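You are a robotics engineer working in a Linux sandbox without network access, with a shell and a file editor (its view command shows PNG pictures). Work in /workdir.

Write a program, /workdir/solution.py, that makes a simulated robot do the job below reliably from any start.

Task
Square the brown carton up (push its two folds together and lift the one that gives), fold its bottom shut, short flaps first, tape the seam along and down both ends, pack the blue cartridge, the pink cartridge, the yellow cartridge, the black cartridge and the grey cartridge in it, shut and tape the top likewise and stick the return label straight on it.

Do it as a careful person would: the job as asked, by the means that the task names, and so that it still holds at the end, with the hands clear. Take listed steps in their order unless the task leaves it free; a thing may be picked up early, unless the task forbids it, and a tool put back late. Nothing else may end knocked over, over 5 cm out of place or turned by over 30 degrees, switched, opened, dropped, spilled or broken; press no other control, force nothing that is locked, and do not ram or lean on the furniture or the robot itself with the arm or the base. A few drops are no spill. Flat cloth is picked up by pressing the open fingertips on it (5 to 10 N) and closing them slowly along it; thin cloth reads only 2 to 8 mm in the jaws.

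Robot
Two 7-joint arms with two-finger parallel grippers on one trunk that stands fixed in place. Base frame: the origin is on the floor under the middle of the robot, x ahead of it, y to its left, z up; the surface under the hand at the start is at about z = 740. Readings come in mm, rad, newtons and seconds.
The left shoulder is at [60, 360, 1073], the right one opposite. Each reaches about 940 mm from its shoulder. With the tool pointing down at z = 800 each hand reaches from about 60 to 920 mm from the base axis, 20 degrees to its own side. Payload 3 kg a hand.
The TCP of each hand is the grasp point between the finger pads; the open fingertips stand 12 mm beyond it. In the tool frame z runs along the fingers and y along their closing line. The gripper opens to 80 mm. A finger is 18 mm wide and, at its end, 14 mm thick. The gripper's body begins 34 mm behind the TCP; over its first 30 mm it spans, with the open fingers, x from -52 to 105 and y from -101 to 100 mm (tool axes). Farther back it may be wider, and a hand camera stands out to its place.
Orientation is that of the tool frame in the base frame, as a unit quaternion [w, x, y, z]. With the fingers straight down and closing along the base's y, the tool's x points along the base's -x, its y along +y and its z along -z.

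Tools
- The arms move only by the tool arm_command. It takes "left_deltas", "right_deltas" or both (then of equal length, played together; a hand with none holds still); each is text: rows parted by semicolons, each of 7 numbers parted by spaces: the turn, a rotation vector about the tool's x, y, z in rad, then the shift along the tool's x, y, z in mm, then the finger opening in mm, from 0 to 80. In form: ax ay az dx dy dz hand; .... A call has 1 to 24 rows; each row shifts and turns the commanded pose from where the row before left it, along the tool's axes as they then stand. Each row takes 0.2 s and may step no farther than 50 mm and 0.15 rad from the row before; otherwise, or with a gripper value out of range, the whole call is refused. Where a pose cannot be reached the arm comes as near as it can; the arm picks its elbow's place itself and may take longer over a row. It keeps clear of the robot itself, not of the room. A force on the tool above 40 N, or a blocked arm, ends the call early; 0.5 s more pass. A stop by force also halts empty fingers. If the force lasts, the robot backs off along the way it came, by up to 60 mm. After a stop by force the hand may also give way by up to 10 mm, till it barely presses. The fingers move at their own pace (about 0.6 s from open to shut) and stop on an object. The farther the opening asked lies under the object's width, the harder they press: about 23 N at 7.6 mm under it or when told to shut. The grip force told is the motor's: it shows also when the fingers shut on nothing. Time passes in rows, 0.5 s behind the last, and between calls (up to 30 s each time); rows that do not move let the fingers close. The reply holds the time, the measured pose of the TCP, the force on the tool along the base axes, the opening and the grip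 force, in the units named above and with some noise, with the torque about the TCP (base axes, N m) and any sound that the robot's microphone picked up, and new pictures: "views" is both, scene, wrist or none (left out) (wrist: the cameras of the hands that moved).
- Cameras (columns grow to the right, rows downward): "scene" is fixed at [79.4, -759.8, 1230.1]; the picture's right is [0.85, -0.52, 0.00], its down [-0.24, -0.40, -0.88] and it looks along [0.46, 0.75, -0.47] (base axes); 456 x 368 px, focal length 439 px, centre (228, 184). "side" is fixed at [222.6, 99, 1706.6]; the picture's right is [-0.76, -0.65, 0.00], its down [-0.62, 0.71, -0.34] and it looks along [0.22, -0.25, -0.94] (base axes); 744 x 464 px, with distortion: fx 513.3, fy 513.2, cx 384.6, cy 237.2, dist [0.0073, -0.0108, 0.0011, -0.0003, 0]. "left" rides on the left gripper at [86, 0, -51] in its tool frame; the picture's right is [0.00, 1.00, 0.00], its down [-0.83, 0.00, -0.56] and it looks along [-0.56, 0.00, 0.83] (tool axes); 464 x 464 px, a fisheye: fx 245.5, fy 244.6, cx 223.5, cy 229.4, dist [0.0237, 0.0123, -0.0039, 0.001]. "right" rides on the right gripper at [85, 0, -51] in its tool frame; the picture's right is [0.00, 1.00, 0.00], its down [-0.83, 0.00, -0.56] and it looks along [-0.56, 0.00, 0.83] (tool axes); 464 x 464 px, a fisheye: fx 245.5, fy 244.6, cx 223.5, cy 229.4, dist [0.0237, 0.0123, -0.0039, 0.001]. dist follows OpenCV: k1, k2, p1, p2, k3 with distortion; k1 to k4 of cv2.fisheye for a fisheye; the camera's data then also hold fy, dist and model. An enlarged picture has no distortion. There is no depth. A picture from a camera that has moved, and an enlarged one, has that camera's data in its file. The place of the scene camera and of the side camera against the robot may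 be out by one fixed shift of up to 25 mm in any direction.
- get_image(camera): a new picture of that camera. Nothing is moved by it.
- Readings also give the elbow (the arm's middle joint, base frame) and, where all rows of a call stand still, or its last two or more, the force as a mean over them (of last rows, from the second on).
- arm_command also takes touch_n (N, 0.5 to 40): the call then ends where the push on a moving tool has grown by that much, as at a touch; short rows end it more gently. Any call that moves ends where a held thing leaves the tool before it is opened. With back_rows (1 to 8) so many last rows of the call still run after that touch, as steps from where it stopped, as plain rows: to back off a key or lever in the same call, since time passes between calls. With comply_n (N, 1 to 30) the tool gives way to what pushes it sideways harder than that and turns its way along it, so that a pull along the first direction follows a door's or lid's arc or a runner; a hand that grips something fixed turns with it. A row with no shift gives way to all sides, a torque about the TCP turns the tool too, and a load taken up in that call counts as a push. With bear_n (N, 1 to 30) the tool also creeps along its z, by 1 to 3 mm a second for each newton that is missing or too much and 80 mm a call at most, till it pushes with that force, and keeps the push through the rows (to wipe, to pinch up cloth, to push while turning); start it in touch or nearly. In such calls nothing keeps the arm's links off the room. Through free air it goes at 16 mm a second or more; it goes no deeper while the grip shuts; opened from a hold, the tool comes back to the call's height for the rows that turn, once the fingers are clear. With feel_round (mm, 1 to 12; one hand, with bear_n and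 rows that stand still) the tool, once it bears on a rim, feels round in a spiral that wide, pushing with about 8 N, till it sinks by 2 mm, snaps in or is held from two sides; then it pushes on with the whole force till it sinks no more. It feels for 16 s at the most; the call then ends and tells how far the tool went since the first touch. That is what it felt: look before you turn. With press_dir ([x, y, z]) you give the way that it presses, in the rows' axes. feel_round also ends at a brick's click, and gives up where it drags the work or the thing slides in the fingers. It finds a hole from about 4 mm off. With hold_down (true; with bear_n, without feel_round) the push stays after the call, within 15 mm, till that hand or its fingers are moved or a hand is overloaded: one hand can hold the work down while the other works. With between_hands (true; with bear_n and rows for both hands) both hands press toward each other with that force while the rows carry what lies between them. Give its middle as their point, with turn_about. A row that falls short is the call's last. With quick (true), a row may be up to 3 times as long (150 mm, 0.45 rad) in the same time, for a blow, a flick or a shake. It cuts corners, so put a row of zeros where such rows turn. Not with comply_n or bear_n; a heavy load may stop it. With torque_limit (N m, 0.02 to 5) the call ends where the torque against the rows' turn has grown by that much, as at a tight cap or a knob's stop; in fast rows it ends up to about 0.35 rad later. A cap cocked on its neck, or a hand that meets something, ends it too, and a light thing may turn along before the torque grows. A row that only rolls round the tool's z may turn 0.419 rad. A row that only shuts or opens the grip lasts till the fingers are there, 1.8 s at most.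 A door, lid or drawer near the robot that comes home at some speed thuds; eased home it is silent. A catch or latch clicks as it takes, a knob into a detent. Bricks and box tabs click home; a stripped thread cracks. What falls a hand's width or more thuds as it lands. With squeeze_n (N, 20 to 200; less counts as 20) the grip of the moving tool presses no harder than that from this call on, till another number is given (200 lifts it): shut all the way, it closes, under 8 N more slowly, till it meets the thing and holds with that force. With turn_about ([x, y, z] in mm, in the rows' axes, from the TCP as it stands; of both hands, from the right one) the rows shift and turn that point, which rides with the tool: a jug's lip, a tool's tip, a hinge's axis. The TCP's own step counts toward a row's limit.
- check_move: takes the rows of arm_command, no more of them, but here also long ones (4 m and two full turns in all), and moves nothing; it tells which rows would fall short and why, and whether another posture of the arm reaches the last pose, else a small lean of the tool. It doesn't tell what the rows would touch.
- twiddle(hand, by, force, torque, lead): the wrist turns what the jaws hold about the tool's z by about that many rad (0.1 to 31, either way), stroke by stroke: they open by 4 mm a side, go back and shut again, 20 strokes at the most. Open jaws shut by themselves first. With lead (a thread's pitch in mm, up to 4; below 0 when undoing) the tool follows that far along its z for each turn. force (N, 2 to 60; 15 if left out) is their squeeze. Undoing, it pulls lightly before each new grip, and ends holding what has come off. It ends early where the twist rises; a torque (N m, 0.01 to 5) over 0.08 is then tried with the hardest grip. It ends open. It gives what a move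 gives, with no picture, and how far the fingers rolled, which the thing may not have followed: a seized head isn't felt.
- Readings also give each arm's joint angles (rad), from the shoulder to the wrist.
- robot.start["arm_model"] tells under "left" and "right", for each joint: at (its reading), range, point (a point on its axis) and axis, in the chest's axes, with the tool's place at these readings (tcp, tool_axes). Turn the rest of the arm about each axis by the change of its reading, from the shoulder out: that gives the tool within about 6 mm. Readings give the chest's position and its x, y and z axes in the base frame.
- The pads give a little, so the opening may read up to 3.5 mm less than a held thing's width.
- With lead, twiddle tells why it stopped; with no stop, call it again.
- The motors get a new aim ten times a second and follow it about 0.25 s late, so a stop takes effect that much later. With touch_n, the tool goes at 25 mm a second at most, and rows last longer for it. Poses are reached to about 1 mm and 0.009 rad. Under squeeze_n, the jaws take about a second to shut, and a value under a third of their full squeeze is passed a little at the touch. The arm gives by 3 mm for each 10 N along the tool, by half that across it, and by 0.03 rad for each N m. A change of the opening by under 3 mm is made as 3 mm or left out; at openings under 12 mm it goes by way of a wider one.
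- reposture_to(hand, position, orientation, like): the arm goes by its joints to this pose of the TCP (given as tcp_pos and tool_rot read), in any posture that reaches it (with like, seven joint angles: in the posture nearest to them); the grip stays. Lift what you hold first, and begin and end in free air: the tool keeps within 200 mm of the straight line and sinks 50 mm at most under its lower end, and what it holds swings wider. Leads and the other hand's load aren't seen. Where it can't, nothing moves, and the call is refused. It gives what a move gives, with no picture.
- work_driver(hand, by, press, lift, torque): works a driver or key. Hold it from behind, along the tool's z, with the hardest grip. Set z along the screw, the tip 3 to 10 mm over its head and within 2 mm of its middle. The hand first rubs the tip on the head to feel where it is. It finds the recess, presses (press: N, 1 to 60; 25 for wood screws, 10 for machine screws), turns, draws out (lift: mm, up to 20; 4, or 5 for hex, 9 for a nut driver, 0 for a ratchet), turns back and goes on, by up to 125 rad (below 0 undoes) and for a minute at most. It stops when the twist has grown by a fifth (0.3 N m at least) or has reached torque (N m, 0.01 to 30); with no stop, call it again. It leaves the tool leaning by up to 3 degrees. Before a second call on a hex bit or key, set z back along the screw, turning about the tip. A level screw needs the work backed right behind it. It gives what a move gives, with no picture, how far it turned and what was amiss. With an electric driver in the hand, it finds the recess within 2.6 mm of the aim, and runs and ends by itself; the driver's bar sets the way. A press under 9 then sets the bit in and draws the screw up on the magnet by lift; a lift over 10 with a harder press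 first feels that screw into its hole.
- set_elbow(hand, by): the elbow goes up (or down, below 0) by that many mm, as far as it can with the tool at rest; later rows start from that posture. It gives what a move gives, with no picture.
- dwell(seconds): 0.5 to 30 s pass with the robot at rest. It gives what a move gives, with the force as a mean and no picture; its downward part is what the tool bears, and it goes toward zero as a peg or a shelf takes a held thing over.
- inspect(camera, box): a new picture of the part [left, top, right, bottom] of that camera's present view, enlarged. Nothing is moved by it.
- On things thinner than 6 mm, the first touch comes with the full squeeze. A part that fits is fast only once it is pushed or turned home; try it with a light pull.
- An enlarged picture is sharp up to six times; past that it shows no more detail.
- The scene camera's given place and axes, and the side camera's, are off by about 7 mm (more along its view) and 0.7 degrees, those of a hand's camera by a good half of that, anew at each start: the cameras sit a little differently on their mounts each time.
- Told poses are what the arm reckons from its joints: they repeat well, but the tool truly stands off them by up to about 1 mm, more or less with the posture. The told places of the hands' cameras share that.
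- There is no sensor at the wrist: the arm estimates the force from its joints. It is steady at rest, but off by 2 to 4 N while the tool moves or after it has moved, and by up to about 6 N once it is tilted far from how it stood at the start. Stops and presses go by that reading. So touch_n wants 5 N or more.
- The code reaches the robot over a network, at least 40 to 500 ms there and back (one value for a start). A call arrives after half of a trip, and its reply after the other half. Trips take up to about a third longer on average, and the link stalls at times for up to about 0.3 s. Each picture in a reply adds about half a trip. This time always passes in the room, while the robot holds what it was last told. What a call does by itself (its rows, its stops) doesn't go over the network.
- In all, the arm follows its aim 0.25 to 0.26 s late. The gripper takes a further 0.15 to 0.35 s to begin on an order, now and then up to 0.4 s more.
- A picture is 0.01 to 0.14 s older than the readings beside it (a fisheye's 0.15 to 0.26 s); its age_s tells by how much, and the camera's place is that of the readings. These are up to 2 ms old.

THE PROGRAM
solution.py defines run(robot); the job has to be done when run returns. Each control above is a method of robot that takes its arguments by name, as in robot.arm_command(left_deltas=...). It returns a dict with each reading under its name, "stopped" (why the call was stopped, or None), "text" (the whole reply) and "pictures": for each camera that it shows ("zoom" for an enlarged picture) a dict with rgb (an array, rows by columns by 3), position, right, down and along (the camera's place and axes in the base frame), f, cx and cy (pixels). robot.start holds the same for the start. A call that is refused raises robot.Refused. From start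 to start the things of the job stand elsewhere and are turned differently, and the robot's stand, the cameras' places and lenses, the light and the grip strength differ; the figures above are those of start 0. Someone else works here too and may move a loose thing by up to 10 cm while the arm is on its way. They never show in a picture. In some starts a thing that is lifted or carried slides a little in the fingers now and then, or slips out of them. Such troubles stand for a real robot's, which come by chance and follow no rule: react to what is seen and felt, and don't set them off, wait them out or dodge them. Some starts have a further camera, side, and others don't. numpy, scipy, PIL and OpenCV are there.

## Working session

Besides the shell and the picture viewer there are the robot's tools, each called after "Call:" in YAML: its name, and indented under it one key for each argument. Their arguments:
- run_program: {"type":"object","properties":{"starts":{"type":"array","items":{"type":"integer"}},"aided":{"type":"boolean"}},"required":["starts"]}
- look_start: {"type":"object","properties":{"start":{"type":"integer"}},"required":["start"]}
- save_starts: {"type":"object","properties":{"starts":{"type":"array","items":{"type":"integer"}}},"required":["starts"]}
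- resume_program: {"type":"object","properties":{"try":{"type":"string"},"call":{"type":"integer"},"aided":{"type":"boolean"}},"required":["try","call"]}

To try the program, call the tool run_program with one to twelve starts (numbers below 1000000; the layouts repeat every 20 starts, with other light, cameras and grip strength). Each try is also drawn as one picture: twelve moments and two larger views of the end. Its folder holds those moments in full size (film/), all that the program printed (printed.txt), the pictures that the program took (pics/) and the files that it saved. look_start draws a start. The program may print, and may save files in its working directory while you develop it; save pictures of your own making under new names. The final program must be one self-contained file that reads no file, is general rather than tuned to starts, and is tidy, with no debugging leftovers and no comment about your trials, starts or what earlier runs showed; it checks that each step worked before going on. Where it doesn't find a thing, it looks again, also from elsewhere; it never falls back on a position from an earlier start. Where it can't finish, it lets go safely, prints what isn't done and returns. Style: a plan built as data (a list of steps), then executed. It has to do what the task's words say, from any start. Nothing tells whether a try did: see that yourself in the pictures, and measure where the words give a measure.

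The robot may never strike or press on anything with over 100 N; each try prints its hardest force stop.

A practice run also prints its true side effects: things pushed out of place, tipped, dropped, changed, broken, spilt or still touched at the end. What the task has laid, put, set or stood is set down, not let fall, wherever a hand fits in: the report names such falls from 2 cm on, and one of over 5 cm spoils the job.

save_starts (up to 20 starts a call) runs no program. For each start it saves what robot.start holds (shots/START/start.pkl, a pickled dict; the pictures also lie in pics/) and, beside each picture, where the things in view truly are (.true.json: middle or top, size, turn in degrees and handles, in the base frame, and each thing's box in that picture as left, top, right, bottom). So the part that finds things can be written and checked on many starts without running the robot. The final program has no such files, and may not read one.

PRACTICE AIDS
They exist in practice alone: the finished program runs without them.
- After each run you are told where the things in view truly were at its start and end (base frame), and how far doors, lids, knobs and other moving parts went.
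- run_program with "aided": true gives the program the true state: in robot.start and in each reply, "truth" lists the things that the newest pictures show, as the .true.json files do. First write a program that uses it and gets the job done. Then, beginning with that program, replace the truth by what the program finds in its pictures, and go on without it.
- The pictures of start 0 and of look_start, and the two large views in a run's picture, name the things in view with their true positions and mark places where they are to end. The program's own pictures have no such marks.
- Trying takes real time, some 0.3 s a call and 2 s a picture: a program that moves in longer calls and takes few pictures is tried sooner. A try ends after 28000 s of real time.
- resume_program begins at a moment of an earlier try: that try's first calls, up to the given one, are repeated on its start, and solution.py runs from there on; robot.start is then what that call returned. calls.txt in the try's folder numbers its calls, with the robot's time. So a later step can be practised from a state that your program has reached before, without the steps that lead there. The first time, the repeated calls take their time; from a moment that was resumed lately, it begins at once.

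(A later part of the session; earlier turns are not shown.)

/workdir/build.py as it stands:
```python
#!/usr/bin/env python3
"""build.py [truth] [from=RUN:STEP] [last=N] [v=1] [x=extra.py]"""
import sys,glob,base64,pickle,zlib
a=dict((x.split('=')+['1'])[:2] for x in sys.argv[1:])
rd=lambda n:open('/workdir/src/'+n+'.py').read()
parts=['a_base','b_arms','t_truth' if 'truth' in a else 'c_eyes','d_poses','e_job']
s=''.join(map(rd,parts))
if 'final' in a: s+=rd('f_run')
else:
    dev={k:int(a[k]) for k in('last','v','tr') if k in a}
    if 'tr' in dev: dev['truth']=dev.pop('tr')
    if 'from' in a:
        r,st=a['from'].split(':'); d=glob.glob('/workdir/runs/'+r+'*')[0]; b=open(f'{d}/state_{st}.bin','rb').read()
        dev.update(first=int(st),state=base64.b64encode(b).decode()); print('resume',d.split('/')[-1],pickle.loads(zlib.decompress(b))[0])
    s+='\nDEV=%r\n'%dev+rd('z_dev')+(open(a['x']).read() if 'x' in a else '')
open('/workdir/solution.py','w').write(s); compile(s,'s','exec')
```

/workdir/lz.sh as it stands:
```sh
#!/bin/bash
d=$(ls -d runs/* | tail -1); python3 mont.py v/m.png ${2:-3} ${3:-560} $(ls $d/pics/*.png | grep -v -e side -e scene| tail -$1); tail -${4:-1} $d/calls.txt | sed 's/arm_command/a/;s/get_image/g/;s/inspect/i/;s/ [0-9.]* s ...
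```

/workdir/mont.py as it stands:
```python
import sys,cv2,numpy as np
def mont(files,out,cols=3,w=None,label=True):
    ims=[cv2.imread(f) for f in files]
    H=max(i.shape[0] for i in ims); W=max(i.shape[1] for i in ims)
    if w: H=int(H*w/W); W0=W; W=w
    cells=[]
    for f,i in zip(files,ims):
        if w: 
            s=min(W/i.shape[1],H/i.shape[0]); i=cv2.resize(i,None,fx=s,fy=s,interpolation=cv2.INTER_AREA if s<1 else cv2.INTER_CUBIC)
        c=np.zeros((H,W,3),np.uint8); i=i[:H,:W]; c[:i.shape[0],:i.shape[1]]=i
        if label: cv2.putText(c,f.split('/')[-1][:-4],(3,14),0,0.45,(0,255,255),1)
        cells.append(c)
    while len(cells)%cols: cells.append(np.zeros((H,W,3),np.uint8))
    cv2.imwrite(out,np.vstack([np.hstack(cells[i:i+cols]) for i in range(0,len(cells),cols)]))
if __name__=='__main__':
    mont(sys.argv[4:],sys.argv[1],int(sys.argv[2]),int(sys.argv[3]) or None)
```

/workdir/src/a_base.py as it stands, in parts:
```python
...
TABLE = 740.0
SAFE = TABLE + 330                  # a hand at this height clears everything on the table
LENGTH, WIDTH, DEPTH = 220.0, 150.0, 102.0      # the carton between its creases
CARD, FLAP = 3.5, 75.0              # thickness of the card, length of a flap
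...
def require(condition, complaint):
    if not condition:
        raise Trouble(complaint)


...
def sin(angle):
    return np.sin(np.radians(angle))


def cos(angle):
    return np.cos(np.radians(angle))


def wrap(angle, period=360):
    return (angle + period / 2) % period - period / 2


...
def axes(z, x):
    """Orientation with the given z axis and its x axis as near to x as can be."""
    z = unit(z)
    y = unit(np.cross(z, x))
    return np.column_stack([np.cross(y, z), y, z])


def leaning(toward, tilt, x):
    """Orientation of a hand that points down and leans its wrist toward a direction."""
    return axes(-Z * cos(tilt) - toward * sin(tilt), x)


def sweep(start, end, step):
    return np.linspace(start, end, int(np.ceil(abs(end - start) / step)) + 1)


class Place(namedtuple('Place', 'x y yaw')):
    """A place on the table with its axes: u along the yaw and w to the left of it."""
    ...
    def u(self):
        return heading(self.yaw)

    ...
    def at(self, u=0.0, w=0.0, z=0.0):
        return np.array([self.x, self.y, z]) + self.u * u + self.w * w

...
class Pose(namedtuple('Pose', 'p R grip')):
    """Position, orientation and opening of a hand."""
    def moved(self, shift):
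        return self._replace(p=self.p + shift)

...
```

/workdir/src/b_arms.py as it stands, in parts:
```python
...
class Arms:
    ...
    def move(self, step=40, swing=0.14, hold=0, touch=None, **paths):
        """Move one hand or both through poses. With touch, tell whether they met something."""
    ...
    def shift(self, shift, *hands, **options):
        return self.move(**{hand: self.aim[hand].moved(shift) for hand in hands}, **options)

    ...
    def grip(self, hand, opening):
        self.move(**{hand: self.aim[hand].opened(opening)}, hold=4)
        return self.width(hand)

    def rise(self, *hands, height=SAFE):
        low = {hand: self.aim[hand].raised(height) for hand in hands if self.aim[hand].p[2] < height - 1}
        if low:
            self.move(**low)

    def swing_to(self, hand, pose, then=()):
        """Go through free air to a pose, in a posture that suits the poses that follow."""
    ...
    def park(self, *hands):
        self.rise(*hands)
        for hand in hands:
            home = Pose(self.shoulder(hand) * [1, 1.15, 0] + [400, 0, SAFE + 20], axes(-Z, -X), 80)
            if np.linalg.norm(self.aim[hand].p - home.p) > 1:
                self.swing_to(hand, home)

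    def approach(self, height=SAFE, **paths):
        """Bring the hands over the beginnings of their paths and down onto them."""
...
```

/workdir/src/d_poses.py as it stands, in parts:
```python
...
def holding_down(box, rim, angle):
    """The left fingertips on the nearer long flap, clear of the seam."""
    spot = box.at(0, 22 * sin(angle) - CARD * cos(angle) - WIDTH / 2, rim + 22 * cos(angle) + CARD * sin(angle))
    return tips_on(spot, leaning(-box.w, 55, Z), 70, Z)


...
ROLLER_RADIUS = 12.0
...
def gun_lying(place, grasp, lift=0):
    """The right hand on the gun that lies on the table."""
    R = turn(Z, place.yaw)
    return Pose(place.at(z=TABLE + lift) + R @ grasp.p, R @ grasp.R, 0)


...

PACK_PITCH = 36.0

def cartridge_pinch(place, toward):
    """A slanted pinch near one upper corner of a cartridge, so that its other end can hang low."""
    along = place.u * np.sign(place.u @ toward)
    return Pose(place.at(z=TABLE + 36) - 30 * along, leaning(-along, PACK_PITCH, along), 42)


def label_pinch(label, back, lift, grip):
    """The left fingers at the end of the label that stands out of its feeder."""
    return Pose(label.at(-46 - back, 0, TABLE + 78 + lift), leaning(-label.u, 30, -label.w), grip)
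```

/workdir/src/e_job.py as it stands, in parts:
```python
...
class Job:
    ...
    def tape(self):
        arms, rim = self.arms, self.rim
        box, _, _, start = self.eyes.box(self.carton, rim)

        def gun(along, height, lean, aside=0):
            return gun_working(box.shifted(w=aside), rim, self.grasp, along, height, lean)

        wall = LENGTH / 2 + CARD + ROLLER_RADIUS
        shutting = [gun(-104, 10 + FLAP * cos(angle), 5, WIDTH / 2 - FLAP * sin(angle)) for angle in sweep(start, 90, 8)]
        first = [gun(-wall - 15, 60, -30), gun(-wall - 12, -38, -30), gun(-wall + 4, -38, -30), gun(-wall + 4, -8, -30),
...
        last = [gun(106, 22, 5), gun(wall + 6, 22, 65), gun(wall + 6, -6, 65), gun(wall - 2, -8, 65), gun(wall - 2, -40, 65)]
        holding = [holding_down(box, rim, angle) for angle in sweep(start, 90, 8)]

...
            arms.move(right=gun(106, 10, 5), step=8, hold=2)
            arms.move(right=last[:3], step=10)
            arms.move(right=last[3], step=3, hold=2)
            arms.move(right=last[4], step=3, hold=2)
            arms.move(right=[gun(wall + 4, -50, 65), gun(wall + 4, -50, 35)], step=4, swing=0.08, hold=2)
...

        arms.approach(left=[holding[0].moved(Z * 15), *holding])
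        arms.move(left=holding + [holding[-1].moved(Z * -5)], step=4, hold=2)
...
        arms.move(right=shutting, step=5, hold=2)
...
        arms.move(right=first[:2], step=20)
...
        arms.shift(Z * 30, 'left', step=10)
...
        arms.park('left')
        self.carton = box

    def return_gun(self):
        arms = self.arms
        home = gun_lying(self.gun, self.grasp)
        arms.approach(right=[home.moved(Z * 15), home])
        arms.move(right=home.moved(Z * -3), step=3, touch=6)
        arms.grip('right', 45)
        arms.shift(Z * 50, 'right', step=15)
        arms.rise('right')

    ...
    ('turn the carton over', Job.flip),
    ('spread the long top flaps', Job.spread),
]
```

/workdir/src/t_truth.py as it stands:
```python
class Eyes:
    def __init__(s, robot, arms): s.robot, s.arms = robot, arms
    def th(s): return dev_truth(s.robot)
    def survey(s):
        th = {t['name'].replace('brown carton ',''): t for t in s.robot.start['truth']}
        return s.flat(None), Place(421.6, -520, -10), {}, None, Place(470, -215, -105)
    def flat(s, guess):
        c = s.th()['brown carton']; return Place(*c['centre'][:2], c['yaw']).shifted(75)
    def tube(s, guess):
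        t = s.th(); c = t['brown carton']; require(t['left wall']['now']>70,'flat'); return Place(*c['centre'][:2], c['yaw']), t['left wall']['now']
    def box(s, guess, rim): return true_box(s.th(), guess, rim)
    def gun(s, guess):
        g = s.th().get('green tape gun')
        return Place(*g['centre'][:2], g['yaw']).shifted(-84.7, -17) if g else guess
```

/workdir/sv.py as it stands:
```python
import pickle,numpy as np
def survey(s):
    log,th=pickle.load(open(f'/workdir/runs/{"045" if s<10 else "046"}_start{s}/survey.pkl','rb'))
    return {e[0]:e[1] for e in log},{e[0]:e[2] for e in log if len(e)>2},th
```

View /workdir/v/m.png

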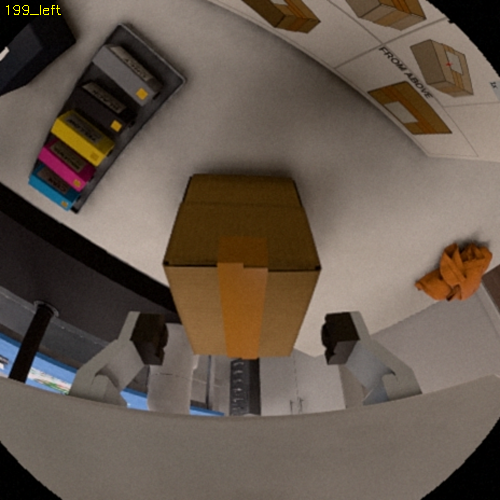

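```bash
cd /workdir
python3 - <<'E'
import re
s=open('src/e_job.py').read()
a=s.index("        wall = LENGTH / 2 + CARD + ROLLER_RADIUS"); b=s.index("    def return_gun")
s=s[:a]+'''        wall = LENGTH / 2 + CARD + ROLLER_RADIUS
        shutting = [gun(-104, 10 + FLAP * cos(angle), 5, WIDTH / 2 - FLAP * sin(angle)) for angle in sweep(start, 90, 8)]
        first = [gun(-wall - 15, 60, -30), gun(-wall - 12, -38, -30), gun(-wall + 4, -38, -30), gun(-wall + 4, -8, -30),
                 gun(-wall - 5, -4, -30), gun(-wall - 5, 25, -20), gun(-104, 25, 5), gun(-104, 10, 5)]
        last = [gun(106, 22, 5), gun(wall + 6, 22, 65), gun(wall + 6, -6, 65), gun(wall - 2, -8, 65), gun(wall - 2, -40, 65)]
        holding = [holding_down(box, rim, angle) for angle in sweep(start, 90, 8)]

        def along_and_down():
            arms.move(right=gun(106, 10, 5), step=8, hold=2)
            arms.move(right=last[:3], step=10)
            arms.move(right=last[3], step=3, hold=2)
            arms.move(right=last[4], step=3, hold=2)
            arms.move(right=[gun(wall + 4, -50, 65), gun(wall + 4, -50, 35)], step=4, swing=0.08, hold=2)
            arms.move(right=[gun(wall + 40, -50, 35), gun(wall + 40, 60, 10), gun(60, 100, 0)], step=15)

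        arms.approach(left=[holding[0].moved(Z * 15), *holding])
        arms.move(left=holding + [holding[-1].moved(Z * -5)], step=4, hold=2)
        arms.swing_to('right', gun(0, 130, 0), first + last)
        arms.move(right=[shutting[0].moved(Z * 20)], step=20)
        arms.move(right=shutting, step=5, hold=2)
        along_and_down()
        arms.move(right=first[:2], step=20)
        arms.move(right=first[2], step=3, hold=2)
        arms.move(right=first[3], step=3, hold=2)
        arms.move(right=first[4:], step=5, hold=2)
        along_and_down()
        arms.shift(Z * 30, 'left', step=10)
        arms.swing_to('right', gun_lying(self.gun, self.grasp, SAFE - TABLE))
        arms.park('left')
        self.carton = box

'''+s[b:]
open('src/e_job.py','w').write(s)
E
cat > x1.py <<'E'
def extra(job, robot):
    robot.inspect(camera='scene',box=[120,110,340,310])
E
./build.py truth v=2 from=058:12 x=x1.py
```

```text
resume 058_start0 154
```

Call:
resume_program:
  try: "058_start0"
  call: 154
  aided: true

```text
start 0: the program ran to its end; ended at 387 s after 28 calls; force stops 0; side effects: none; picture: runs/062_start0/film.png
truly, at the start (base frame, mm): brown carton middle [444.0, -182.0, 742.0], turned -102.0 degrees; blue cartridge middle [345.0, 84.0, 764.0], turned -92.0 degrees; brown carton inside top [400.0, -173.0, 818.0], turned -102.0 degrees; pink cartridge middle [400.0, 80.0, 764.0], turned -97.0 degrees; yellow cartridge middle [456.0, 77.0, 764.0], turned -93.0 degrees; black cartridge middle [512.0, 73.0, 764.0], turned -91.0 degrees; grey cartridge middle [568.0, 69.0, 764.0], turned -96.0 degrees; return label middle [496.0, 255.0, 815.0], turned -115.0 degrees; label feeder middle [526.0, 241.0, 777.0], turned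 -115.0 degrees; brown carton left top flap middle [534.0, -165.0, 748.0], turned to 0.0 degrees (shut 90.0, open 0.0); brown carton front top flap middle [531.0, -200.0, 742.0], turned to 0.0 degrees (shut 90.0, open 0.0); brown carton left wall middle [451.0, -148.0, 748.0], turned to 2.0 degrees (shut 90.0, open 0.0); brown carton back top flap middle [501.0, -347.0, 751.0], turned to 0.0 degrees (shut 90.0, open 0.0); brown carton back wall middle [414.0, -329.0, 751.0], turned to 178.0 degrees (shut 90.0, open 0.0); brown carton right top flap middle [490.0, -381.0, 744.0], turned to -0.0 degrees (shut 90.0, open 0.0); brown carton left bottom flap middle [368.0, -131.0, 748.0], turned to 0.0 degrees (shut 90.0, open 0.0)
truly, at the end (base frame, mm): brown carton middle [541.0, -232.0, 792.0], turned -107.0 degrees; blue cartridge middle [345.0, 84.0, 764.0], turned -92.0 degrees; brown carton inside top [467.0, -209.0, 748.0], turned -107.0 degrees; pink cartridge middle [400.0, 80.0, 764.0], turned -97.0 degrees; yellow cartridge middle [456.0, 77.0, 764.0], turned -93.0 degrees; black cartridge middle [512.0, 73.0, 764.0], turned -91.0 degrees; grey cartridge middle [568.0, 69.0, 764.0], turned -96.0 degrees; return label middle [496.0, 255.0, 815.0], turned -115.0 degrees; brown carton front top flap middle [577.0, -243.0, 849.0], turned to -80.9 degrees (shut 90.0, open 0.0); brown carton back top flap middle [356.0, -181.0, 847.0], turned to -84.7 degrees (shut 90.0, open 0.0); brown carton right top flap middle [433.0, -319.0, 877.0], turned to 0.0 degrees (shut 90.0, open 0.0); brown carton left top flap middle [499.0, -105.0, 877.0], turned to 0.0 degrees (shut 90.0, open 0.0); brown carton back wall middle [392.0, -193.0, 792.0], turned to 92.5 degrees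 (shut 90.0, open 0.0); brown carton right wall middle [433.0, -319.0, 792.0], turned to 87.5 degrees (shut 90.0, open 0.0); brown carton left wall middle [499.0, -105.0, 792.0], turned to 87.5 degrees (shut 90.0, open 0.0); brown carton back bottom flap middle [429.0, -204.0, 742.0], turned to 90.0 degrees (shut 90.0, open 0.0)
truly, parts that move: brown carton left top flap turns from 90 (shut) to 0 (open) degrees: 0 at the start, 0 to 0 on the way, 0 at the end; brown carton front top flap turns from 90 (shut) to 0 (open) degrees: 0 at the start, -135.8 to 0.1 on the way, -80.9 at the end; brown carton left wall turns from 90 (shut) to 0 (open) degrees: 2 at the start, 2 to 87.5 on the way, 87.5 at the end; brown carton back top flap turns from 90 (shut) to 0 (open) degrees: 0 at the start, -141.8 to 0.7 on the way, -84.7 at the end; brown carton back wall turns from 90 (shut) to 0 (open) degrees: 178 at the start, 92.5 to 178 on the way, 92.5 at the end; brown carton right top flap turns from 90 (shut) to 0 (open) degrees: -0 at the start, -0 to -0 on the way, 0 at the end; brown carton left bottom flap turns from 90 (shut) to 0 (open) degrees: 0 at the start, 0 to 90.2 on the way, 89.9 at the end; brown carton right bottom flap turns from 90 (shut) to 0 (open) degrees: 90 at the start, 89.9 to 90 on the way, 89.9 at the end
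#12 turn the carton over @154
   157 r [ 460 -414 1090] F[0 1 0] g60.0 
   158 l [ 508  -74 1070] F[-1  2  1] g60.0 
   159 r [ 433 -355 1070] F[ 1  2 -1] g60.0 
   160 l [508 -76 860] F[-1  2  2] g60.0 r [ 433 -355  860] F[0 2 0] g60.0 
   161 l [504 -91 860] F[-2 15  2] g60.8 r [ 439 -340  861] F[  1 -11  -2] g60.8 
   162 l [504 -94 934] F[ 0 13  5] g60.4 r [ 439 -337  933] F[-2 -8 -6] g60.4 
   163 l [505 -93 915] F[ 1 11  2] g60.3 r [ 437 -336  916] F[-2 -5 -3] g60.3 
   164 l [506 -91 824] F[ 2 11  2] g60.4 r [ 437 -338  824] F[-3 -7 -2] g60.1 
   165 l [506 -91 801] F[ 4 14  6] g60.0 r [ 438 -338  800] F[-1 -8  1] g60.0 
   166 l [509 -69 824] F[-2  2  0] g60.0 r [ 431 -361  824] F[ 0  2 -2] g60.0 
   167 l [ 510  -69 1070] F[-2  2 -1] g60.0 r [ 432 -361 1070] F[ 1  2 -2] g60.0 
   T [543.0, -234.0, 792.0] -107.0 90 lbf=90 lw=88 rbf=90
#13 spread the long top flaps @169
   172 r [ 460 -413 1090] F[1 0 0] g60.0 
   173 l [ 375 -186 1070] F[-1  0 -1] g60.0 
   174 r [ 563 -242 1070] F[1 1 0] g60.0 
   175 l [ 374 -185  892] F[0 1 1] g80.0 r [ 563 -242  892] F[1 1 0] g80.0 
   176 l [ 331 -173  812] F[-5  0  2] g39.1 r [ 608 -257  812] F[ 6 -1  0] g38.7 
   178 l [ 317 -167  876] F[ 0  1 -1] g58.9 r [ 621 -260  877] F[-1  1  0] g58.8 
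   179 l [ 317 -167 1071] F[0 0 0] g58.9 r [ 621 -261 1070] F[ 1  0 -1] g58.8 
   T [541.0, -232.0, 792.0] -107.0 90 bbf=90 btf=-85 ftf=-81 lw=88
```

View /workdir/runs/062_start0/film.png

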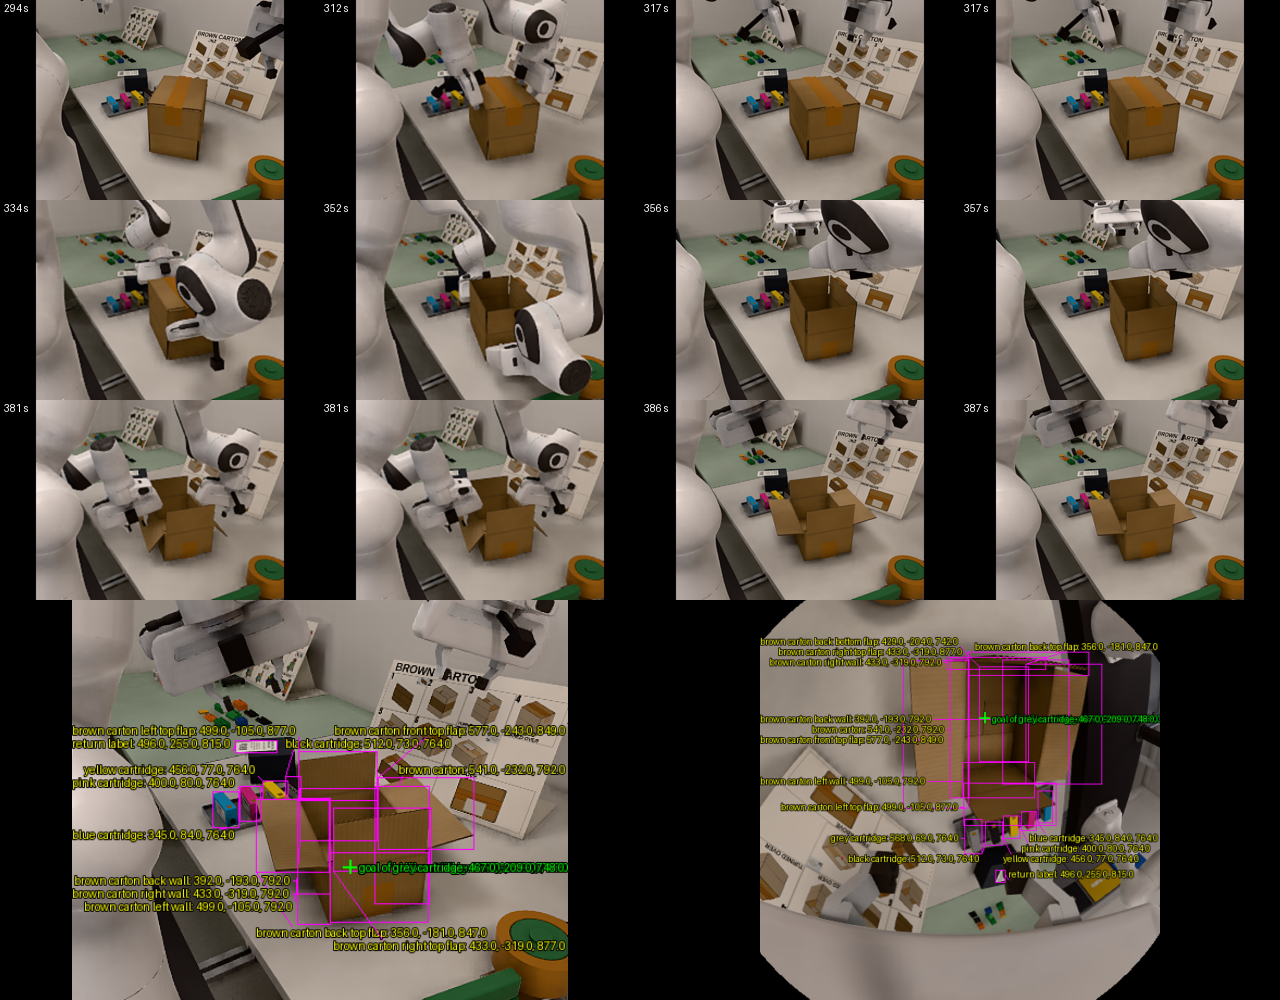

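```bash
cd /workdir; cat > o2.py <<'E'
from off import *
from sv import survey
def handpts():
    P=[]
    for x in(-20,20):
        for y in np.linspace(-101,101,11):
            for z in(-34,-60,-100): P.append((x,y,z))
    for y in(-16,16):
        for z in(-44,-55,-66,-78): P+= [(-52,y,z),(-40,y,z)]
    for y in(-13,13): P+=[(105,y,-66),(90,y,-47),(71,y,-60)]
    for a in range(0,360,30):
        for z in(-100,-130,-170,-200): P.append((45*cos(a),45*sin(a),z))
    return np.array(P,float)
HP=handpts()
def boxdist(P,place,half,top):
    d=P-place.at(); q=np.c_[abs(d@place.u)-half[0],abs(d@place.w)-half[1],P[:,2]-top]
    return (np.linalg.norm(np.maximum(q,0),axis=1)+np.minimum(q.max(1),0)).min()
def pinch(place,toward,pitch=25):
    along = place.u * np.sign(place.u @ toward)
    return Pose(place.at(z=786) - 34 * along, leaning(-along, pitch, along), 42)
if __name__=='__main__':
  for s in range(20):
    th=survey(s)[2]; f=th.get('label feeder'); l=th['return label']; g=th.get('green tape gun')
    F=Place(*f['centre'][:2],f['yaw']); L=Place(*l['centre'][:2],l['yaw'])
    cs=[th[c+' cartridge'] for c in('blue','pink','yellow','black','grey')]
    out=[]
    for c in cs:
        p=pinch(Place(*c['centre'][:2],c['yaw']),-Y); P=HP@p.R.T+p.p
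        out.append(int(min(boxdist(P,F,(60,59),815),boxdist(P,L,(32,50),816))))
    print(s,out,[c['centre'][:2] for c in cs][::4],[c['yaw'] for c in cs],f['centre'][:2],f['yaw'],np.round([(L.at()-F.at())@F.u,(L.at()-F.at())@F.w]))
E
python3 o2.py
```

```text
0 [50, 32, 14, -1, 2] [[345.0, 84.0], [568.0, 69.0]] [-92.0, -97.0, -93.0, -91.0, -96.0] [526.0, 241.0] -115.0 [ -0. -33.]
1 [22, 1, -1, 9, 25] [[367.0, -19.0], [590.0, -29.0]] [-90.0, -95.0, -91.0, -89.0, -94.0] [495.0, 144.0] -78.0 [ -0. -34.]
2 [20, -8, -5, 1, 25] [[393.0, 29.0], [616.0, 14.0]] [-92.0, -97.0, -93.0, -91.0, -96.0] [517.0, 181.0] -82.0 [  0. -33.]
3 [10, -11, -11, -7, 18] [[564.0, 48.0], [788.0, 40.0]] [-90.0, -95.0, -91.0, -89.0, -94.0] [679.0, 191.0] -84.0 [  1. -33.]
4 [24, -1, -2, -3, 22] [[461.0, 77.0], [684.0, 67.0]] [-91.0, -96.0, -92.0, -90.0, -95.0] [569.0, 231.0] -96.0 [ -1. -33.]
5 [11, -2, -11, 3, 16] [[394.0, -69.0], [618.0, -66.0]] [-87.0, -92.0, -88.0, -86.0, -91.0] [485.0, 87.0] -101.0 [ -1. -34.]
6 [52, 32, 16, 12, 36] [[448.0, 23.0], [671.0, 5.0]] [-93.0, -98.0, -94.0, -92.0, -97.0] [588.0, 200.0] -114.0 [  1. -34.]
7 [23, 0, -1, 0, 17] [[457.0, 18.0], [681.0, 3.0]] [-92.0, -97.0, -93.0, -91.0, -96.0] [598.0, 172.0] -87.0 [ -1. -33.]
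8 [-9, -11, 20, 22, 70] [[440.0, -8.0], [664.0, -3.0]] [-87.0, -92.0, -88.0, -86.0, -91.0] [441.0, 144.0] -94.0 [  0. -33.]
9 [7, -10, -4, 2, 25] [[439.0, 30.0], [663.0, 35.0]] [-87.0, -92.0, -88.0, -86.0, -91.0] [514.0, 186.0] -81.0 [  1. -33.]
10 [29, 12, 8, 7, 34] [[320.0, 30.0], [543.0, 12.0]] [-93.0, -98.0, -94.0, -92.0, -97.0] [436.0, 197.0] -100.0 [  1. -32.]
11 [28, 4, -1, -1, 24] [[376.0, -25.0], [599.0, -15.0]] [-85.0, -90.0, -86.0, -84.0, -89.0] [491.0, 143.0] -95.0 [ -0. -33.]
12 [36, 7, 9, 16, 31] [[389.0, 5.0], [613.0, 15.0]] [-86.0, -91.0, -87.0, -85.0, -90.0] [503.0, 189.0] -79.0 [ -0. -34.]
13 [0, -11, -7, 0, 23] [[353.0, 143.0], [576.0, 125.0]] [-93.0, -98.0, -94.0, -92.0, -97.0] [449.0, 287.0] -84.0 [ -0. -32.]
14 [9, -2, -11, -6, 7] [[462.0, 34.0], [686.0, 37.0]] [-87.0, -92.0, -88.0, -86.0, -91.0] [601.0, 189.0] -71.0 [  0. -33.]
15 [7, -11, -9, -1, 21] [[343.0, -17.0], [567.0, -17.0]] [-88.0, -93.0, -89.0, -87.0, -92.0] [441.0, 134.0] -82.0 [  0. -33.]
16 [13, -2, -6, 1, 20] [[549.0, 44.0], [772.0, 22.0]] [-94.0, -99.0, -95.0, -93.0, -98.0] [653.0, 190.0] -99.0 [  0. -33.]
17 [17, -7, -11, -4, 15] [[482.0, 30.0], [705.0, 50.0]] [-83.0, -88.0, -84.0, -82.0, -87.0] [565.0, 188.0] -90.0 [ -0. -33.]
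18 [11, -1, 13, 24, 52] [[570.0, 42.0], [346.0, 50.0]] [90.0, 85.0, 89.0, 91.0, 86.0] [545.0, 219.0] -74.0 [ -0. -33.]
19 [14, -6, -8, -7, 19] [[345.0, 84.0], [568.0, 68.0]] [-92.0, -97.0, -93.0, -91.0, -96.0] [455.0, 228.0] -95.0 [ -0. -33.]
```

```bash
cd /workdir; python3 - <<'E'
s=open('src/d_poses.py').read()
a=s.index("PACK_PITCH"); b=s.index("def label_pinch")
s=s[:a]+'''def cartridge_pinch(place):
    """A slanted pinch on one upper corner of a cartridge, so that its other end hangs low in the carton."""
    along = place.u * np.sign(place.u[1])
    return Pose(place.at(z=TABLE + 46) - 34 * along, leaning(-along, 25, along), 42)


def in_carton(box, w, lift=0, grip=0):
    """The left hand as deep in the open carton as it fits."""
    return Pose(box.at(7, w, TABLE + 80 + lift), axes(-Z, -box.u), grip)


'''+s[b:]
open('src/d_poses.py','w').write(s)
s=open('src/e_job.py').read()
a=s.index("\n\nPLAN")
s=s[:a]+'''
    def pack(self, colour, entry, slot):
        arms = self.arms
        arms.park('right')
        box = self.eyes.box(self.carton, self.rim)[0]
        pinch = cartridge_pinch(self.eyes.cartridge(colour))
        arms.approach(left=[pinch.moved(Z * 40), pinch])
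        arms.move(left=pinch, step=12)
        require(20 < arms.grip('left', 0) < 27, 'the cartridge is not between the fingers')
        arms.shift(Z * 50, 'left', step=12)
        arms.approach(left=[in_carton(box, entry, 50), in_carton(box, slot)])
        arms.move(left=in_carton(box, entry, 2), step=8)
        arms.move(left=[in_carton(box, slot, 2), in_carton(box, slot)], step=5, hold=1)
        arms.grip('left', 33)
        arms.move(left=in_carton(box, slot / 2, 60, 33), step=15)
        arms.rise('left')
'''+s[a:]
s=s.replace("""Job.spread),
""","""Job.spread),
    ('pack the blue cartridge', Job.pack, 'blue', 30, 30),
    ('pack the pink cartridge', Job.pack, 'pink', -1, 32),
    ('pack the yellow cartridge', Job.pack, 'yellow', -30, -30),
    ('pack the black cartridge', Job.pack, 'black', 1, -32),
    ('pack the grey cartridge', Job.pack, 'grey', 0, 0),
""")
open('src/e_job.py','w').write(s)
s=open('src/t_truth.py').read().rstrip()
s+='''
    def cartridge(s, colour):
        c = s.th()[colour + ' cartridge']; return Place(*c['centre'][:2], c['yaw'])

'''
open('src/t_truth.py','w').write(s)
E
cat > x1.py <<'E'
def extra(job, robot):
    arms=job.arms; box=job.carton
    arms.swing_to('left',Pose(box.at(30,0,1000),leaning(box.u,15,-box.u),80))
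    r=robot.get_image(camera='left')
    for t in r['truth']:
        if 'cartridge' in t['name']:
            d=np.array(t['centre'])-box.at(); print(t['name'],round(d@box.u),round(d@box.w),d[2],round(wrap(t['yaw']-box.yaw,180)),t['tilt'])
E
./build.py truth v=1 tr=0 from=062:14 x=x1.py
```

```text
resume 062_start0 181
```

Call:
resume_program:
  try: "062_start0"
  call: 181
  aided: true

```text
start 0: the program ran to its end; ended at 459 s after 46 calls; force stops 0; side effects: blue cartridge was let fall 2 cm into its place; yellow cartridge was let fall 4 cm into its place; picture: runs/063_start0/film.png
truly, at the start (base frame, mm): brown carton middle [444.0, -182.0, 742.0], turned -102.0 degrees; blue cartridge middle [345.0, 84.0, 764.0], turned -92.0 degrees; brown carton inside top [400.0, -173.0, 818.0], turned -102.0 degrees; pink cartridge middle [400.0, 80.0, 764.0], turned -97.0 degrees; yellow cartridge middle [456.0, 77.0, 764.0], turned -93.0 degrees; black cartridge middle [512.0, 73.0, 764.0], turned -91.0 degrees; grey cartridge middle [568.0, 69.0, 764.0], turned -96.0 degrees; return label middle [496.0, 255.0, 815.0], turned -115.0 degrees; label feeder middle [526.0, 241.0, 777.0], turned -115.0 degrees; brown carton left top flap middle [534.0, -165.0, 748.0], turned to 0.0 degrees (shut 90.0, open 0.0); brown carton front top flap middle [531.0, -200.0, 742.0], turned to 0.0 degrees (shut 90.0, open 0.0); brown carton left wall middle [451.0, -148.0, 748.0], turned to 2.0 degrees (shut 90.0, open 0.0); brown carton back top flap middle [501.0, -347.0, 751.0], turned to 0.0 degrees (shut 90.0, open 0.0); brown carton back wall middle [414.0, -329.0, 751.0], turned to 178.0 degrees (shut 90.0, open 0.0); brown carton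 right top flap middle [490.0, -381.0, 744.0], turned to -0.0 degrees (shut 90.0, open 0.0); brown carton left bottom flap middle [368.0, -131.0, 748.0], turned to 0.0 degrees (shut 90.0, open 0.0)
truly, at the end (base frame, mm): brown carton middle [541.0, -232.0, 792.0], turned -107.0 degrees; blue cartridge middle [522.0, -223.0, 766.0], turned -107.0 degrees; brown carton inside top [467.0, -209.0, 748.0], turned -107.0 degrees; pink cartridge middle [499.0, -215.0, 766.0], turned -107.0 degrees; yellow cartridge middle [457.0, 61.0, 769.0], turned -94.0 degrees; black cartridge middle [512.0, 73.0, 764.0], turned -91.0 degrees; grey cartridge middle [568.0, 69.0, 764.0], turned -96.0 degrees; return label middle [496.0, 255.0, 815.0], turned -115.0 degrees; cartridge tray middle [456.0, 77.0, 747.0], turned -94.0 degrees; brown carton left top flap middle [499.0, -105.0, 877.0], turned to 0.0 degrees (shut 90.0, open 0.0); brown carton left wall middle [499.0, -105.0, 792.0], turned to 87.5 degrees (shut 90.0, open 0.0); brown carton left bottom flap middle [490.0, -142.0, 746.0], turned to 89.9 degrees (shut 90.0, open 0.0); label feeder middle [526.0, 241.0, 777.0], turned -115.0 degrees; brown carton right top flap middle [433.0, -319.0, 877.0], turned to 0.0 degrees (shut 90.0, open 0.0); brown carton back top flap middle [356.0, -181.0, 847.0], turned to -84.7 degrees (shut 90.0, open 0.0); brown carton back wall middle [392.0, -193.0, 792.0], turned to 92.5 degrees (shut 90.0, open 0.0)
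truly, parts that move: brown carton left top flap turns from 90 (shut) to 0 (open) degrees: 0 at the start, 0 to 0 on the way, 0 at the end; brown carton front top flap turns from 90 (shut) to 0 (open) degrees: 0 at the start, -135.8 to 0.1 on the way, -80.9 at the end; brown carton left wall turns from 90 (shut) to 0 (open) degrees: 2 at the start, 2 to 87.5 on the way, 87.5 at the end; brown carton back top flap turns from 90 (shut) to 0 (open) degrees: 0 at the start, -141.8 to 0.7 on the way, -84.7 at the end; brown carton back wall turns from 90 (shut) to 0 (open) degrees: 178 at the start, 92.5 to 178 on the way, 92.5 at the end; brown carton right top flap turns from 90 (shut) to 0 (open) degrees: -0 at the start, -0 to -0 on the way, 0 at the end; brown carton left bottom flap turns from 90 (shut) to 0 (open) degrees: 0 at the start, 0 to 90.1 on the way, 89.9 at the end; brown carton back bottom flap turns from 90 (shut) to 0 (open) degrees: 90.1 at the start, 90 to 90.1 on the way, 90 at the end
#14 pack the blue cartridge @181
#15 pack the pink cartridge @199
#16 pack the yellow cartridge @216
   225 l [454  43 836] F[ 0  1 -1] g0.0 stopped in row 5 (left hand): the held thing left the tool; the commanded pose is now the 
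FAILED 225 Trouble('stopped in row 5 (left hand): the held thing left the tool; the commanded pose is now the measured one') [('pack', 709), ('shift', 283), ('move', 266), ('require', 37)]
   T [541.0, -232.0, 792.0] -107.0 90 bbf=90 btf=-85 lbf=90 lw=88
```

```bash
cd /workdir; ./lz.sh 1 1 600
```

```text
227 g;Traceback (most recent call last):
  File "/workdir/mont.py", line 16, in <module>
    mont(sys.argv[4:],sys.argv[1],int(sys.argv[2]),int(sys.argv[3]) or None)
    ~~~~^^^^^^^^^^^^^^^^^^^^^^^^^^^^^^^^^^^^^^^^^^^^^^^^^^^^^^^^^^^^^^^^^^^^
  File "/workdir/mont.py", line 4, in mont
    H=max(i.shape[0] for i in ims); W=max(i.shape[1] for i in ims)
ValueError: max() iterable argument is empty
```

View /workdir/v/m.png

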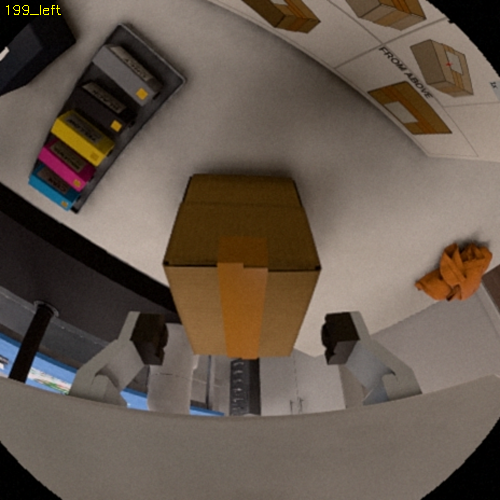

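```bash
cd /workdir; ls runs/063_start0 runs/063_start0/film runs/063_start0/pics | head -60; tail -14 runs/063_start0/calls.txt
```

```text
runs/063_start0:
calls.txt
film
film.png
pics
printed.txt
solution.py
state_14.bin
state_15.bin
state_16.bin

runs/063_start0/film:
00_316s.png
01_334s.png
02_352s.png
03_389s.png
04_390s.png
05_411s.png
06_417s.png
07_418s.png
08_440s.png
09_447s.png
10_459s.png
11_459s.png

runs/063_start0/pics:
227_side.json
227_side.png
229_scene.json
229_scene.png
230_side.json
230_side.png
231_scene.json
231_scene.png
232_side.json
232_side.png
247_scene.json
247_scene.png
248_side.json
248_side.png
249_scene.json
249_scene.png
250_side.json
250_side.png
265_scene.json
265_scene.png
266_side.json
266_side.png
267_scene.json
267_scene.png
268_side.json
268_side.png
274_scene.json
274_scene.png
275_side.json
275_side.png
214 442.3 s arm_command
215 444.1 s arm_command
216 446.0 s arm_command
217 446.3 s get_image
218 446.6 s get_image
219 447.0 s get_image
220 447.4 s get_image
221 449.6 s reposture_to
222 452.4 s arm_command
223 453.9 s arm_command
224 456.3 s arm_command
225 458.4 s arm_command
226 458.7 s get_image
227 459.1 s get_image
```

View /workdir/runs/063_start0/film.png

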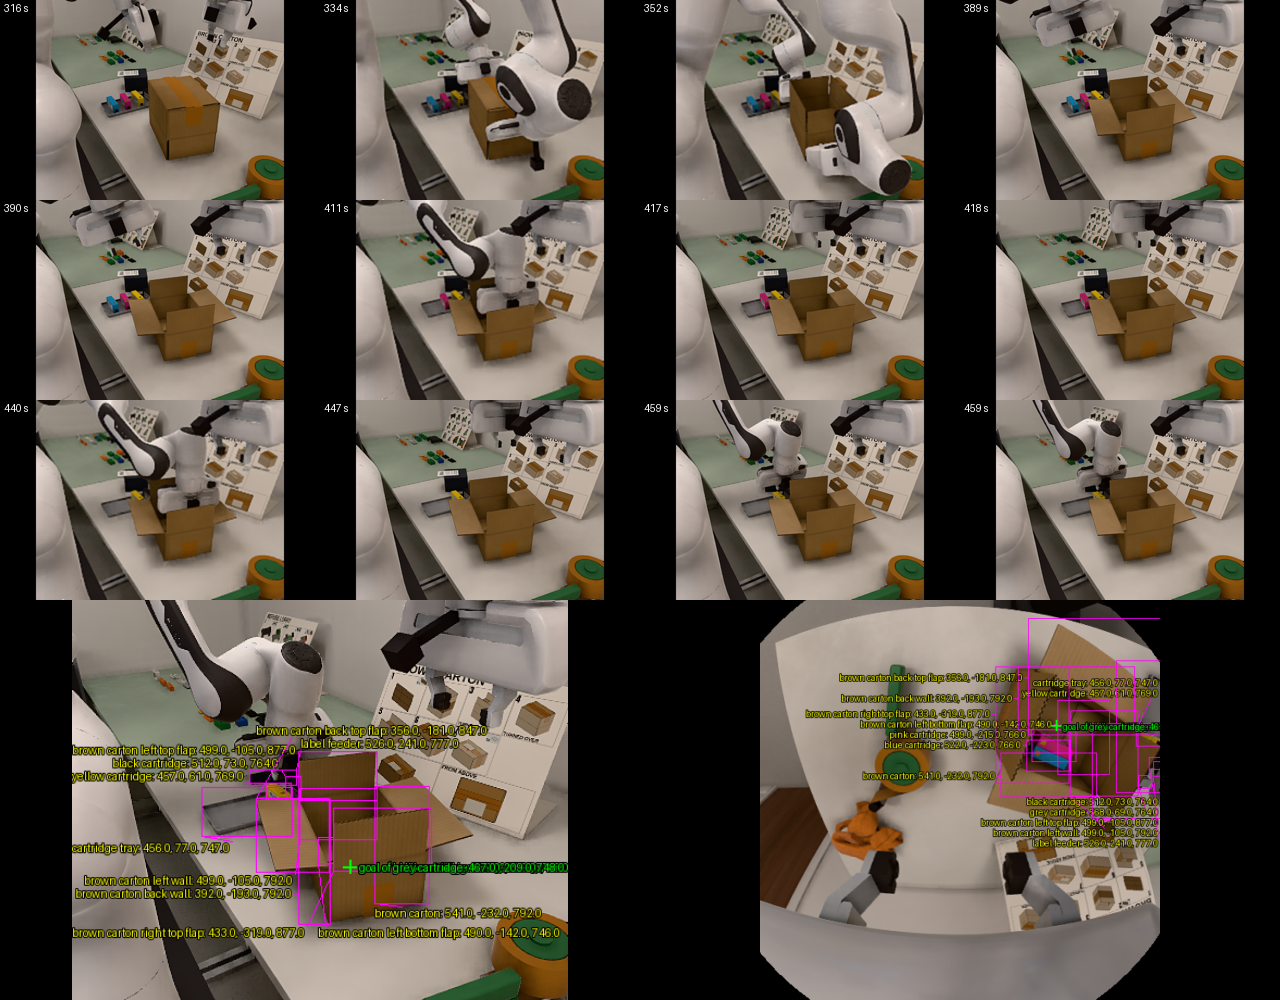

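```bash
cd /workdir; cat > x1.py <<'E'
def extra(job, robot):
    arms=job.arms
    for colour,z,off in (('black',46,34),('grey',40,30),('yellow',43,32)):
        c=job.eyes.cartridge(colour); along=c.u*np.sign(c.u[1])
        pinch=Pose(c.at(z=TABLE+z)-off*along,leaning(-along,25,along),42)
        arms.approach(left=[pinch.moved(Z*40),pinch],height=900); arms.move(left=pinch,step=12)
        print(colour,z,off,arms.grip('left',0),arms.reading['left_finger_force'],end=' ')
        try:
            for k in range(3):
                arms.shift(Z*6,'left',step=6,hold=4)
                t={t['name']:t for t in robot.get_image(camera='left')['truth']}.get(colour+' cartridge',{}); print(t.get('centre'),t.get('tilt'),t.get('foot_top_z'),end=';')
            arms.shift(Z*-18,'left',step=6)
        except Trouble as e: print(e)
        print()
        arms.grip('left',42)
E
./build.py truth v=1 tr=0 from=063:16 last=15 x=x1.py
```

```text
resume 063_start0 216
```

Call:
resume_program:
  try: "063_start0"
  call: 216
  aided: true

```text
start 0: the program ran to its end; ended at 502 s after 44 calls; force stops 0; side effects: blue cartridge was let fall 2 cm into its place; picture: runs/064_start0/film.png
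truly, at the start (base frame, mm): brown carton middle [444.0, -182.0, 742.0], turned -102.0 degrees; blue cartridge middle [345.0, 84.0, 764.0], turned -92.0 degrees; brown carton inside top [400.0, -173.0, 818.0], turned -102.0 degrees; pink cartridge middle [400.0, 80.0, 764.0], turned -97.0 degrees; yellow cartridge middle [456.0, 77.0, 764.0], turned -93.0 degrees; black cartridge middle [512.0, 73.0, 764.0], turned -91.0 degrees; grey cartridge middle [568.0, 69.0, 764.0], turned -96.0 degrees; return label middle [496.0, 255.0, 815.0], turned -115.0 degrees; label feeder middle [526.0, 241.0, 777.0], turned -115.0 degrees; brown carton left top flap middle [534.0, -165.0, 748.0], turned to 0.0 degrees (shut 90.0, open 0.0); brown carton front top flap middle [531.0, -200.0, 742.0], turned to 0.0 degrees (shut 90.0, open 0.0); brown carton left wall middle [451.0, -148.0, 748.0], turned to 2.0 degrees (shut 90.0, open 0.0); brown carton back top flap middle [501.0, -347.0, 751.0], turned to 0.0 degrees (shut 90.0, open 0.0); brown carton back wall middle [414.0, -329.0, 751.0], turned to 178.0 degrees (shut 90.0, open 0.0); brown carton right top flap middle [490.0, -381.0, 744.0], turned to -0.0 degrees (shut 90.0, open 0.0); brown carton left bottom flap middle [368.0, -131.0, 748.0], turned to 0.0 degrees (shut 90.0, open 0.0)
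truly, at the end (base frame, mm): brown carton middle [541.0, -232.0, 792.0], turned -107.0 degrees; blue cartridge middle [522.0, -223.0, 766.0], turned -107.0 degrees; brown carton inside top [467.0, -209.0, 748.0], turned -107.0 degrees; pink cartridge middle [498.0, -217.0, 767.0], turned -107.0 degrees; yellow cartridge middle [456.0, 77.0, 764.0], turned -93.0 degrees; black cartridge middle [512.0, 73.0, 764.0], turned -91.0 degrees; grey cartridge middle [568.0, 69.0, 764.0], turned -96.0 degrees; return label middle [496.0, 255.0, 815.0], turned -115.0 degrees; cartridge tray middle [456.0, 77.0, 747.0], turned -94.0 degrees; brown carton left wall middle [499.0, -105.0, 792.0], turned to 87.5 degrees (shut 90.0, open 0.0); brown carton left top flap middle [499.0, -105.0, 877.0], turned to 0.0 degrees (shut 90.0, open 0.0); brown carton left bottom flap middle [490.0, -142.0, 746.0], turned to 89.9 degrees (shut 90.0, open 0.0); label feeder middle [526.0, 241.0, 777.0], turned -115.0 degrees; brown carton right top flap middle [433.0, -319.0, 877.0], turned to 0.0 degrees (shut 90.0, open 0.0); brown carton back wall middle [392.0, -193.0, 792.0], turned to 92.5 degrees (shut 90.0, open 0.0); brown carton back bottom flap middle [429.0, -204.0, 742.0], turned to 90.0 degrees (shut 90.0, open 0.0)
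truly, parts that move: brown carton left top flap turns from 90 (shut) to 0 (open) degrees: 0 at the start, 0 to 0 on the way, 0 at the end; brown carton front top flap turns from 90 (shut) to 0 (open) degrees: 0 at the start, -80.9 to 0 on the way, -80.9 at the end; brown carton left wall turns from 90 (shut) to 0 (open) degrees: 2 at the start, 2 to 87.5 on the way, 87.5 at the end; brown carton back top flap turns from 90 (shut) to 0 (open) degrees: 0 at the start, -84.7 to 0 on the way, -84.7 at the end; brown carton back wall turns from 90 (shut) to 0 (open) degrees: 178 at the start, 92.5 to 178 on the way, 92.5 at the end; brown carton right top flap turns from 90 (shut) to 0 (open) degrees: -0 at the start, -0 to -0 on the way, 0 at the end; brown carton left bottom flap turns from 90 (shut) to 0 (open) degrees: 0 at the start, 0 to 89.9 on the way, 89.9 at the end; brown carton right wall turns from 90 (shut) to 0 (open) degrees: 87.5 at the start, 87.5 to 87.5 on the way, 87.5 at the end
black 46 34 23.4 23.1 [512.0, 73.0, 770.0] 0 [749.0, 790.0];[512.0, 73.0, 776.0] 0 [756.0, 796.0];[512.0, 73.0, 782.0] 0 [762.0, 802.0];
grey 40 30 23.7 23.4 [568.0, 69.0, 770.0] 0 [750.0, 790.0];[568.0, 69.0, 776.0] 0 [756.0, 796.0];[568.0, 70.0, 781.0] 0 [761.0, 802.0];
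yellow 43 32 23.6 23.3 [456.0, 77.0, 770.0] 0 [750.0, 790.0];[456.0, 77.0, 775.0] 0 [755.0, 795.0];[456.0, 77.0, 782.0] 0 [762.0, 802.0];
```

```bash
cd /workdir; sed -i 's/Pose(place.at(z=TABLE + 46) - 34 \* along, leaning(-along, 25, along), 42)/Pose(place.at(z=TABLE + 40) - 32 * along, leaning(-along, 27, along), 42)/; s/box.at(7, w, TABLE + 80 + lift)/box.at(7, w, TABLE + 75 + lift)/' src/d_poses.py
cat > x1.py <<'E'
def extra(job, robot):
    arms=job.arms; box=job.carton
    arms.swing_to('left',Pose(box.at(30,0,1000),leaning(box.u,15,-box.u),80))
    r=robot.get_image(camera='left')
    for t in r['truth']:
        if 'cartridge' in t['name']:
            d=np.array(t['centre'])-box.at(); print(t['name'],round(d@box.u),round(d@box.w),d[2],round(wrap(t['yaw']-box.yaw,180)),t['tilt'])
E
./build.py truth v=1 tr=0 from=063:16 x=x1.py
```

```text
resume 063_start0 216
```

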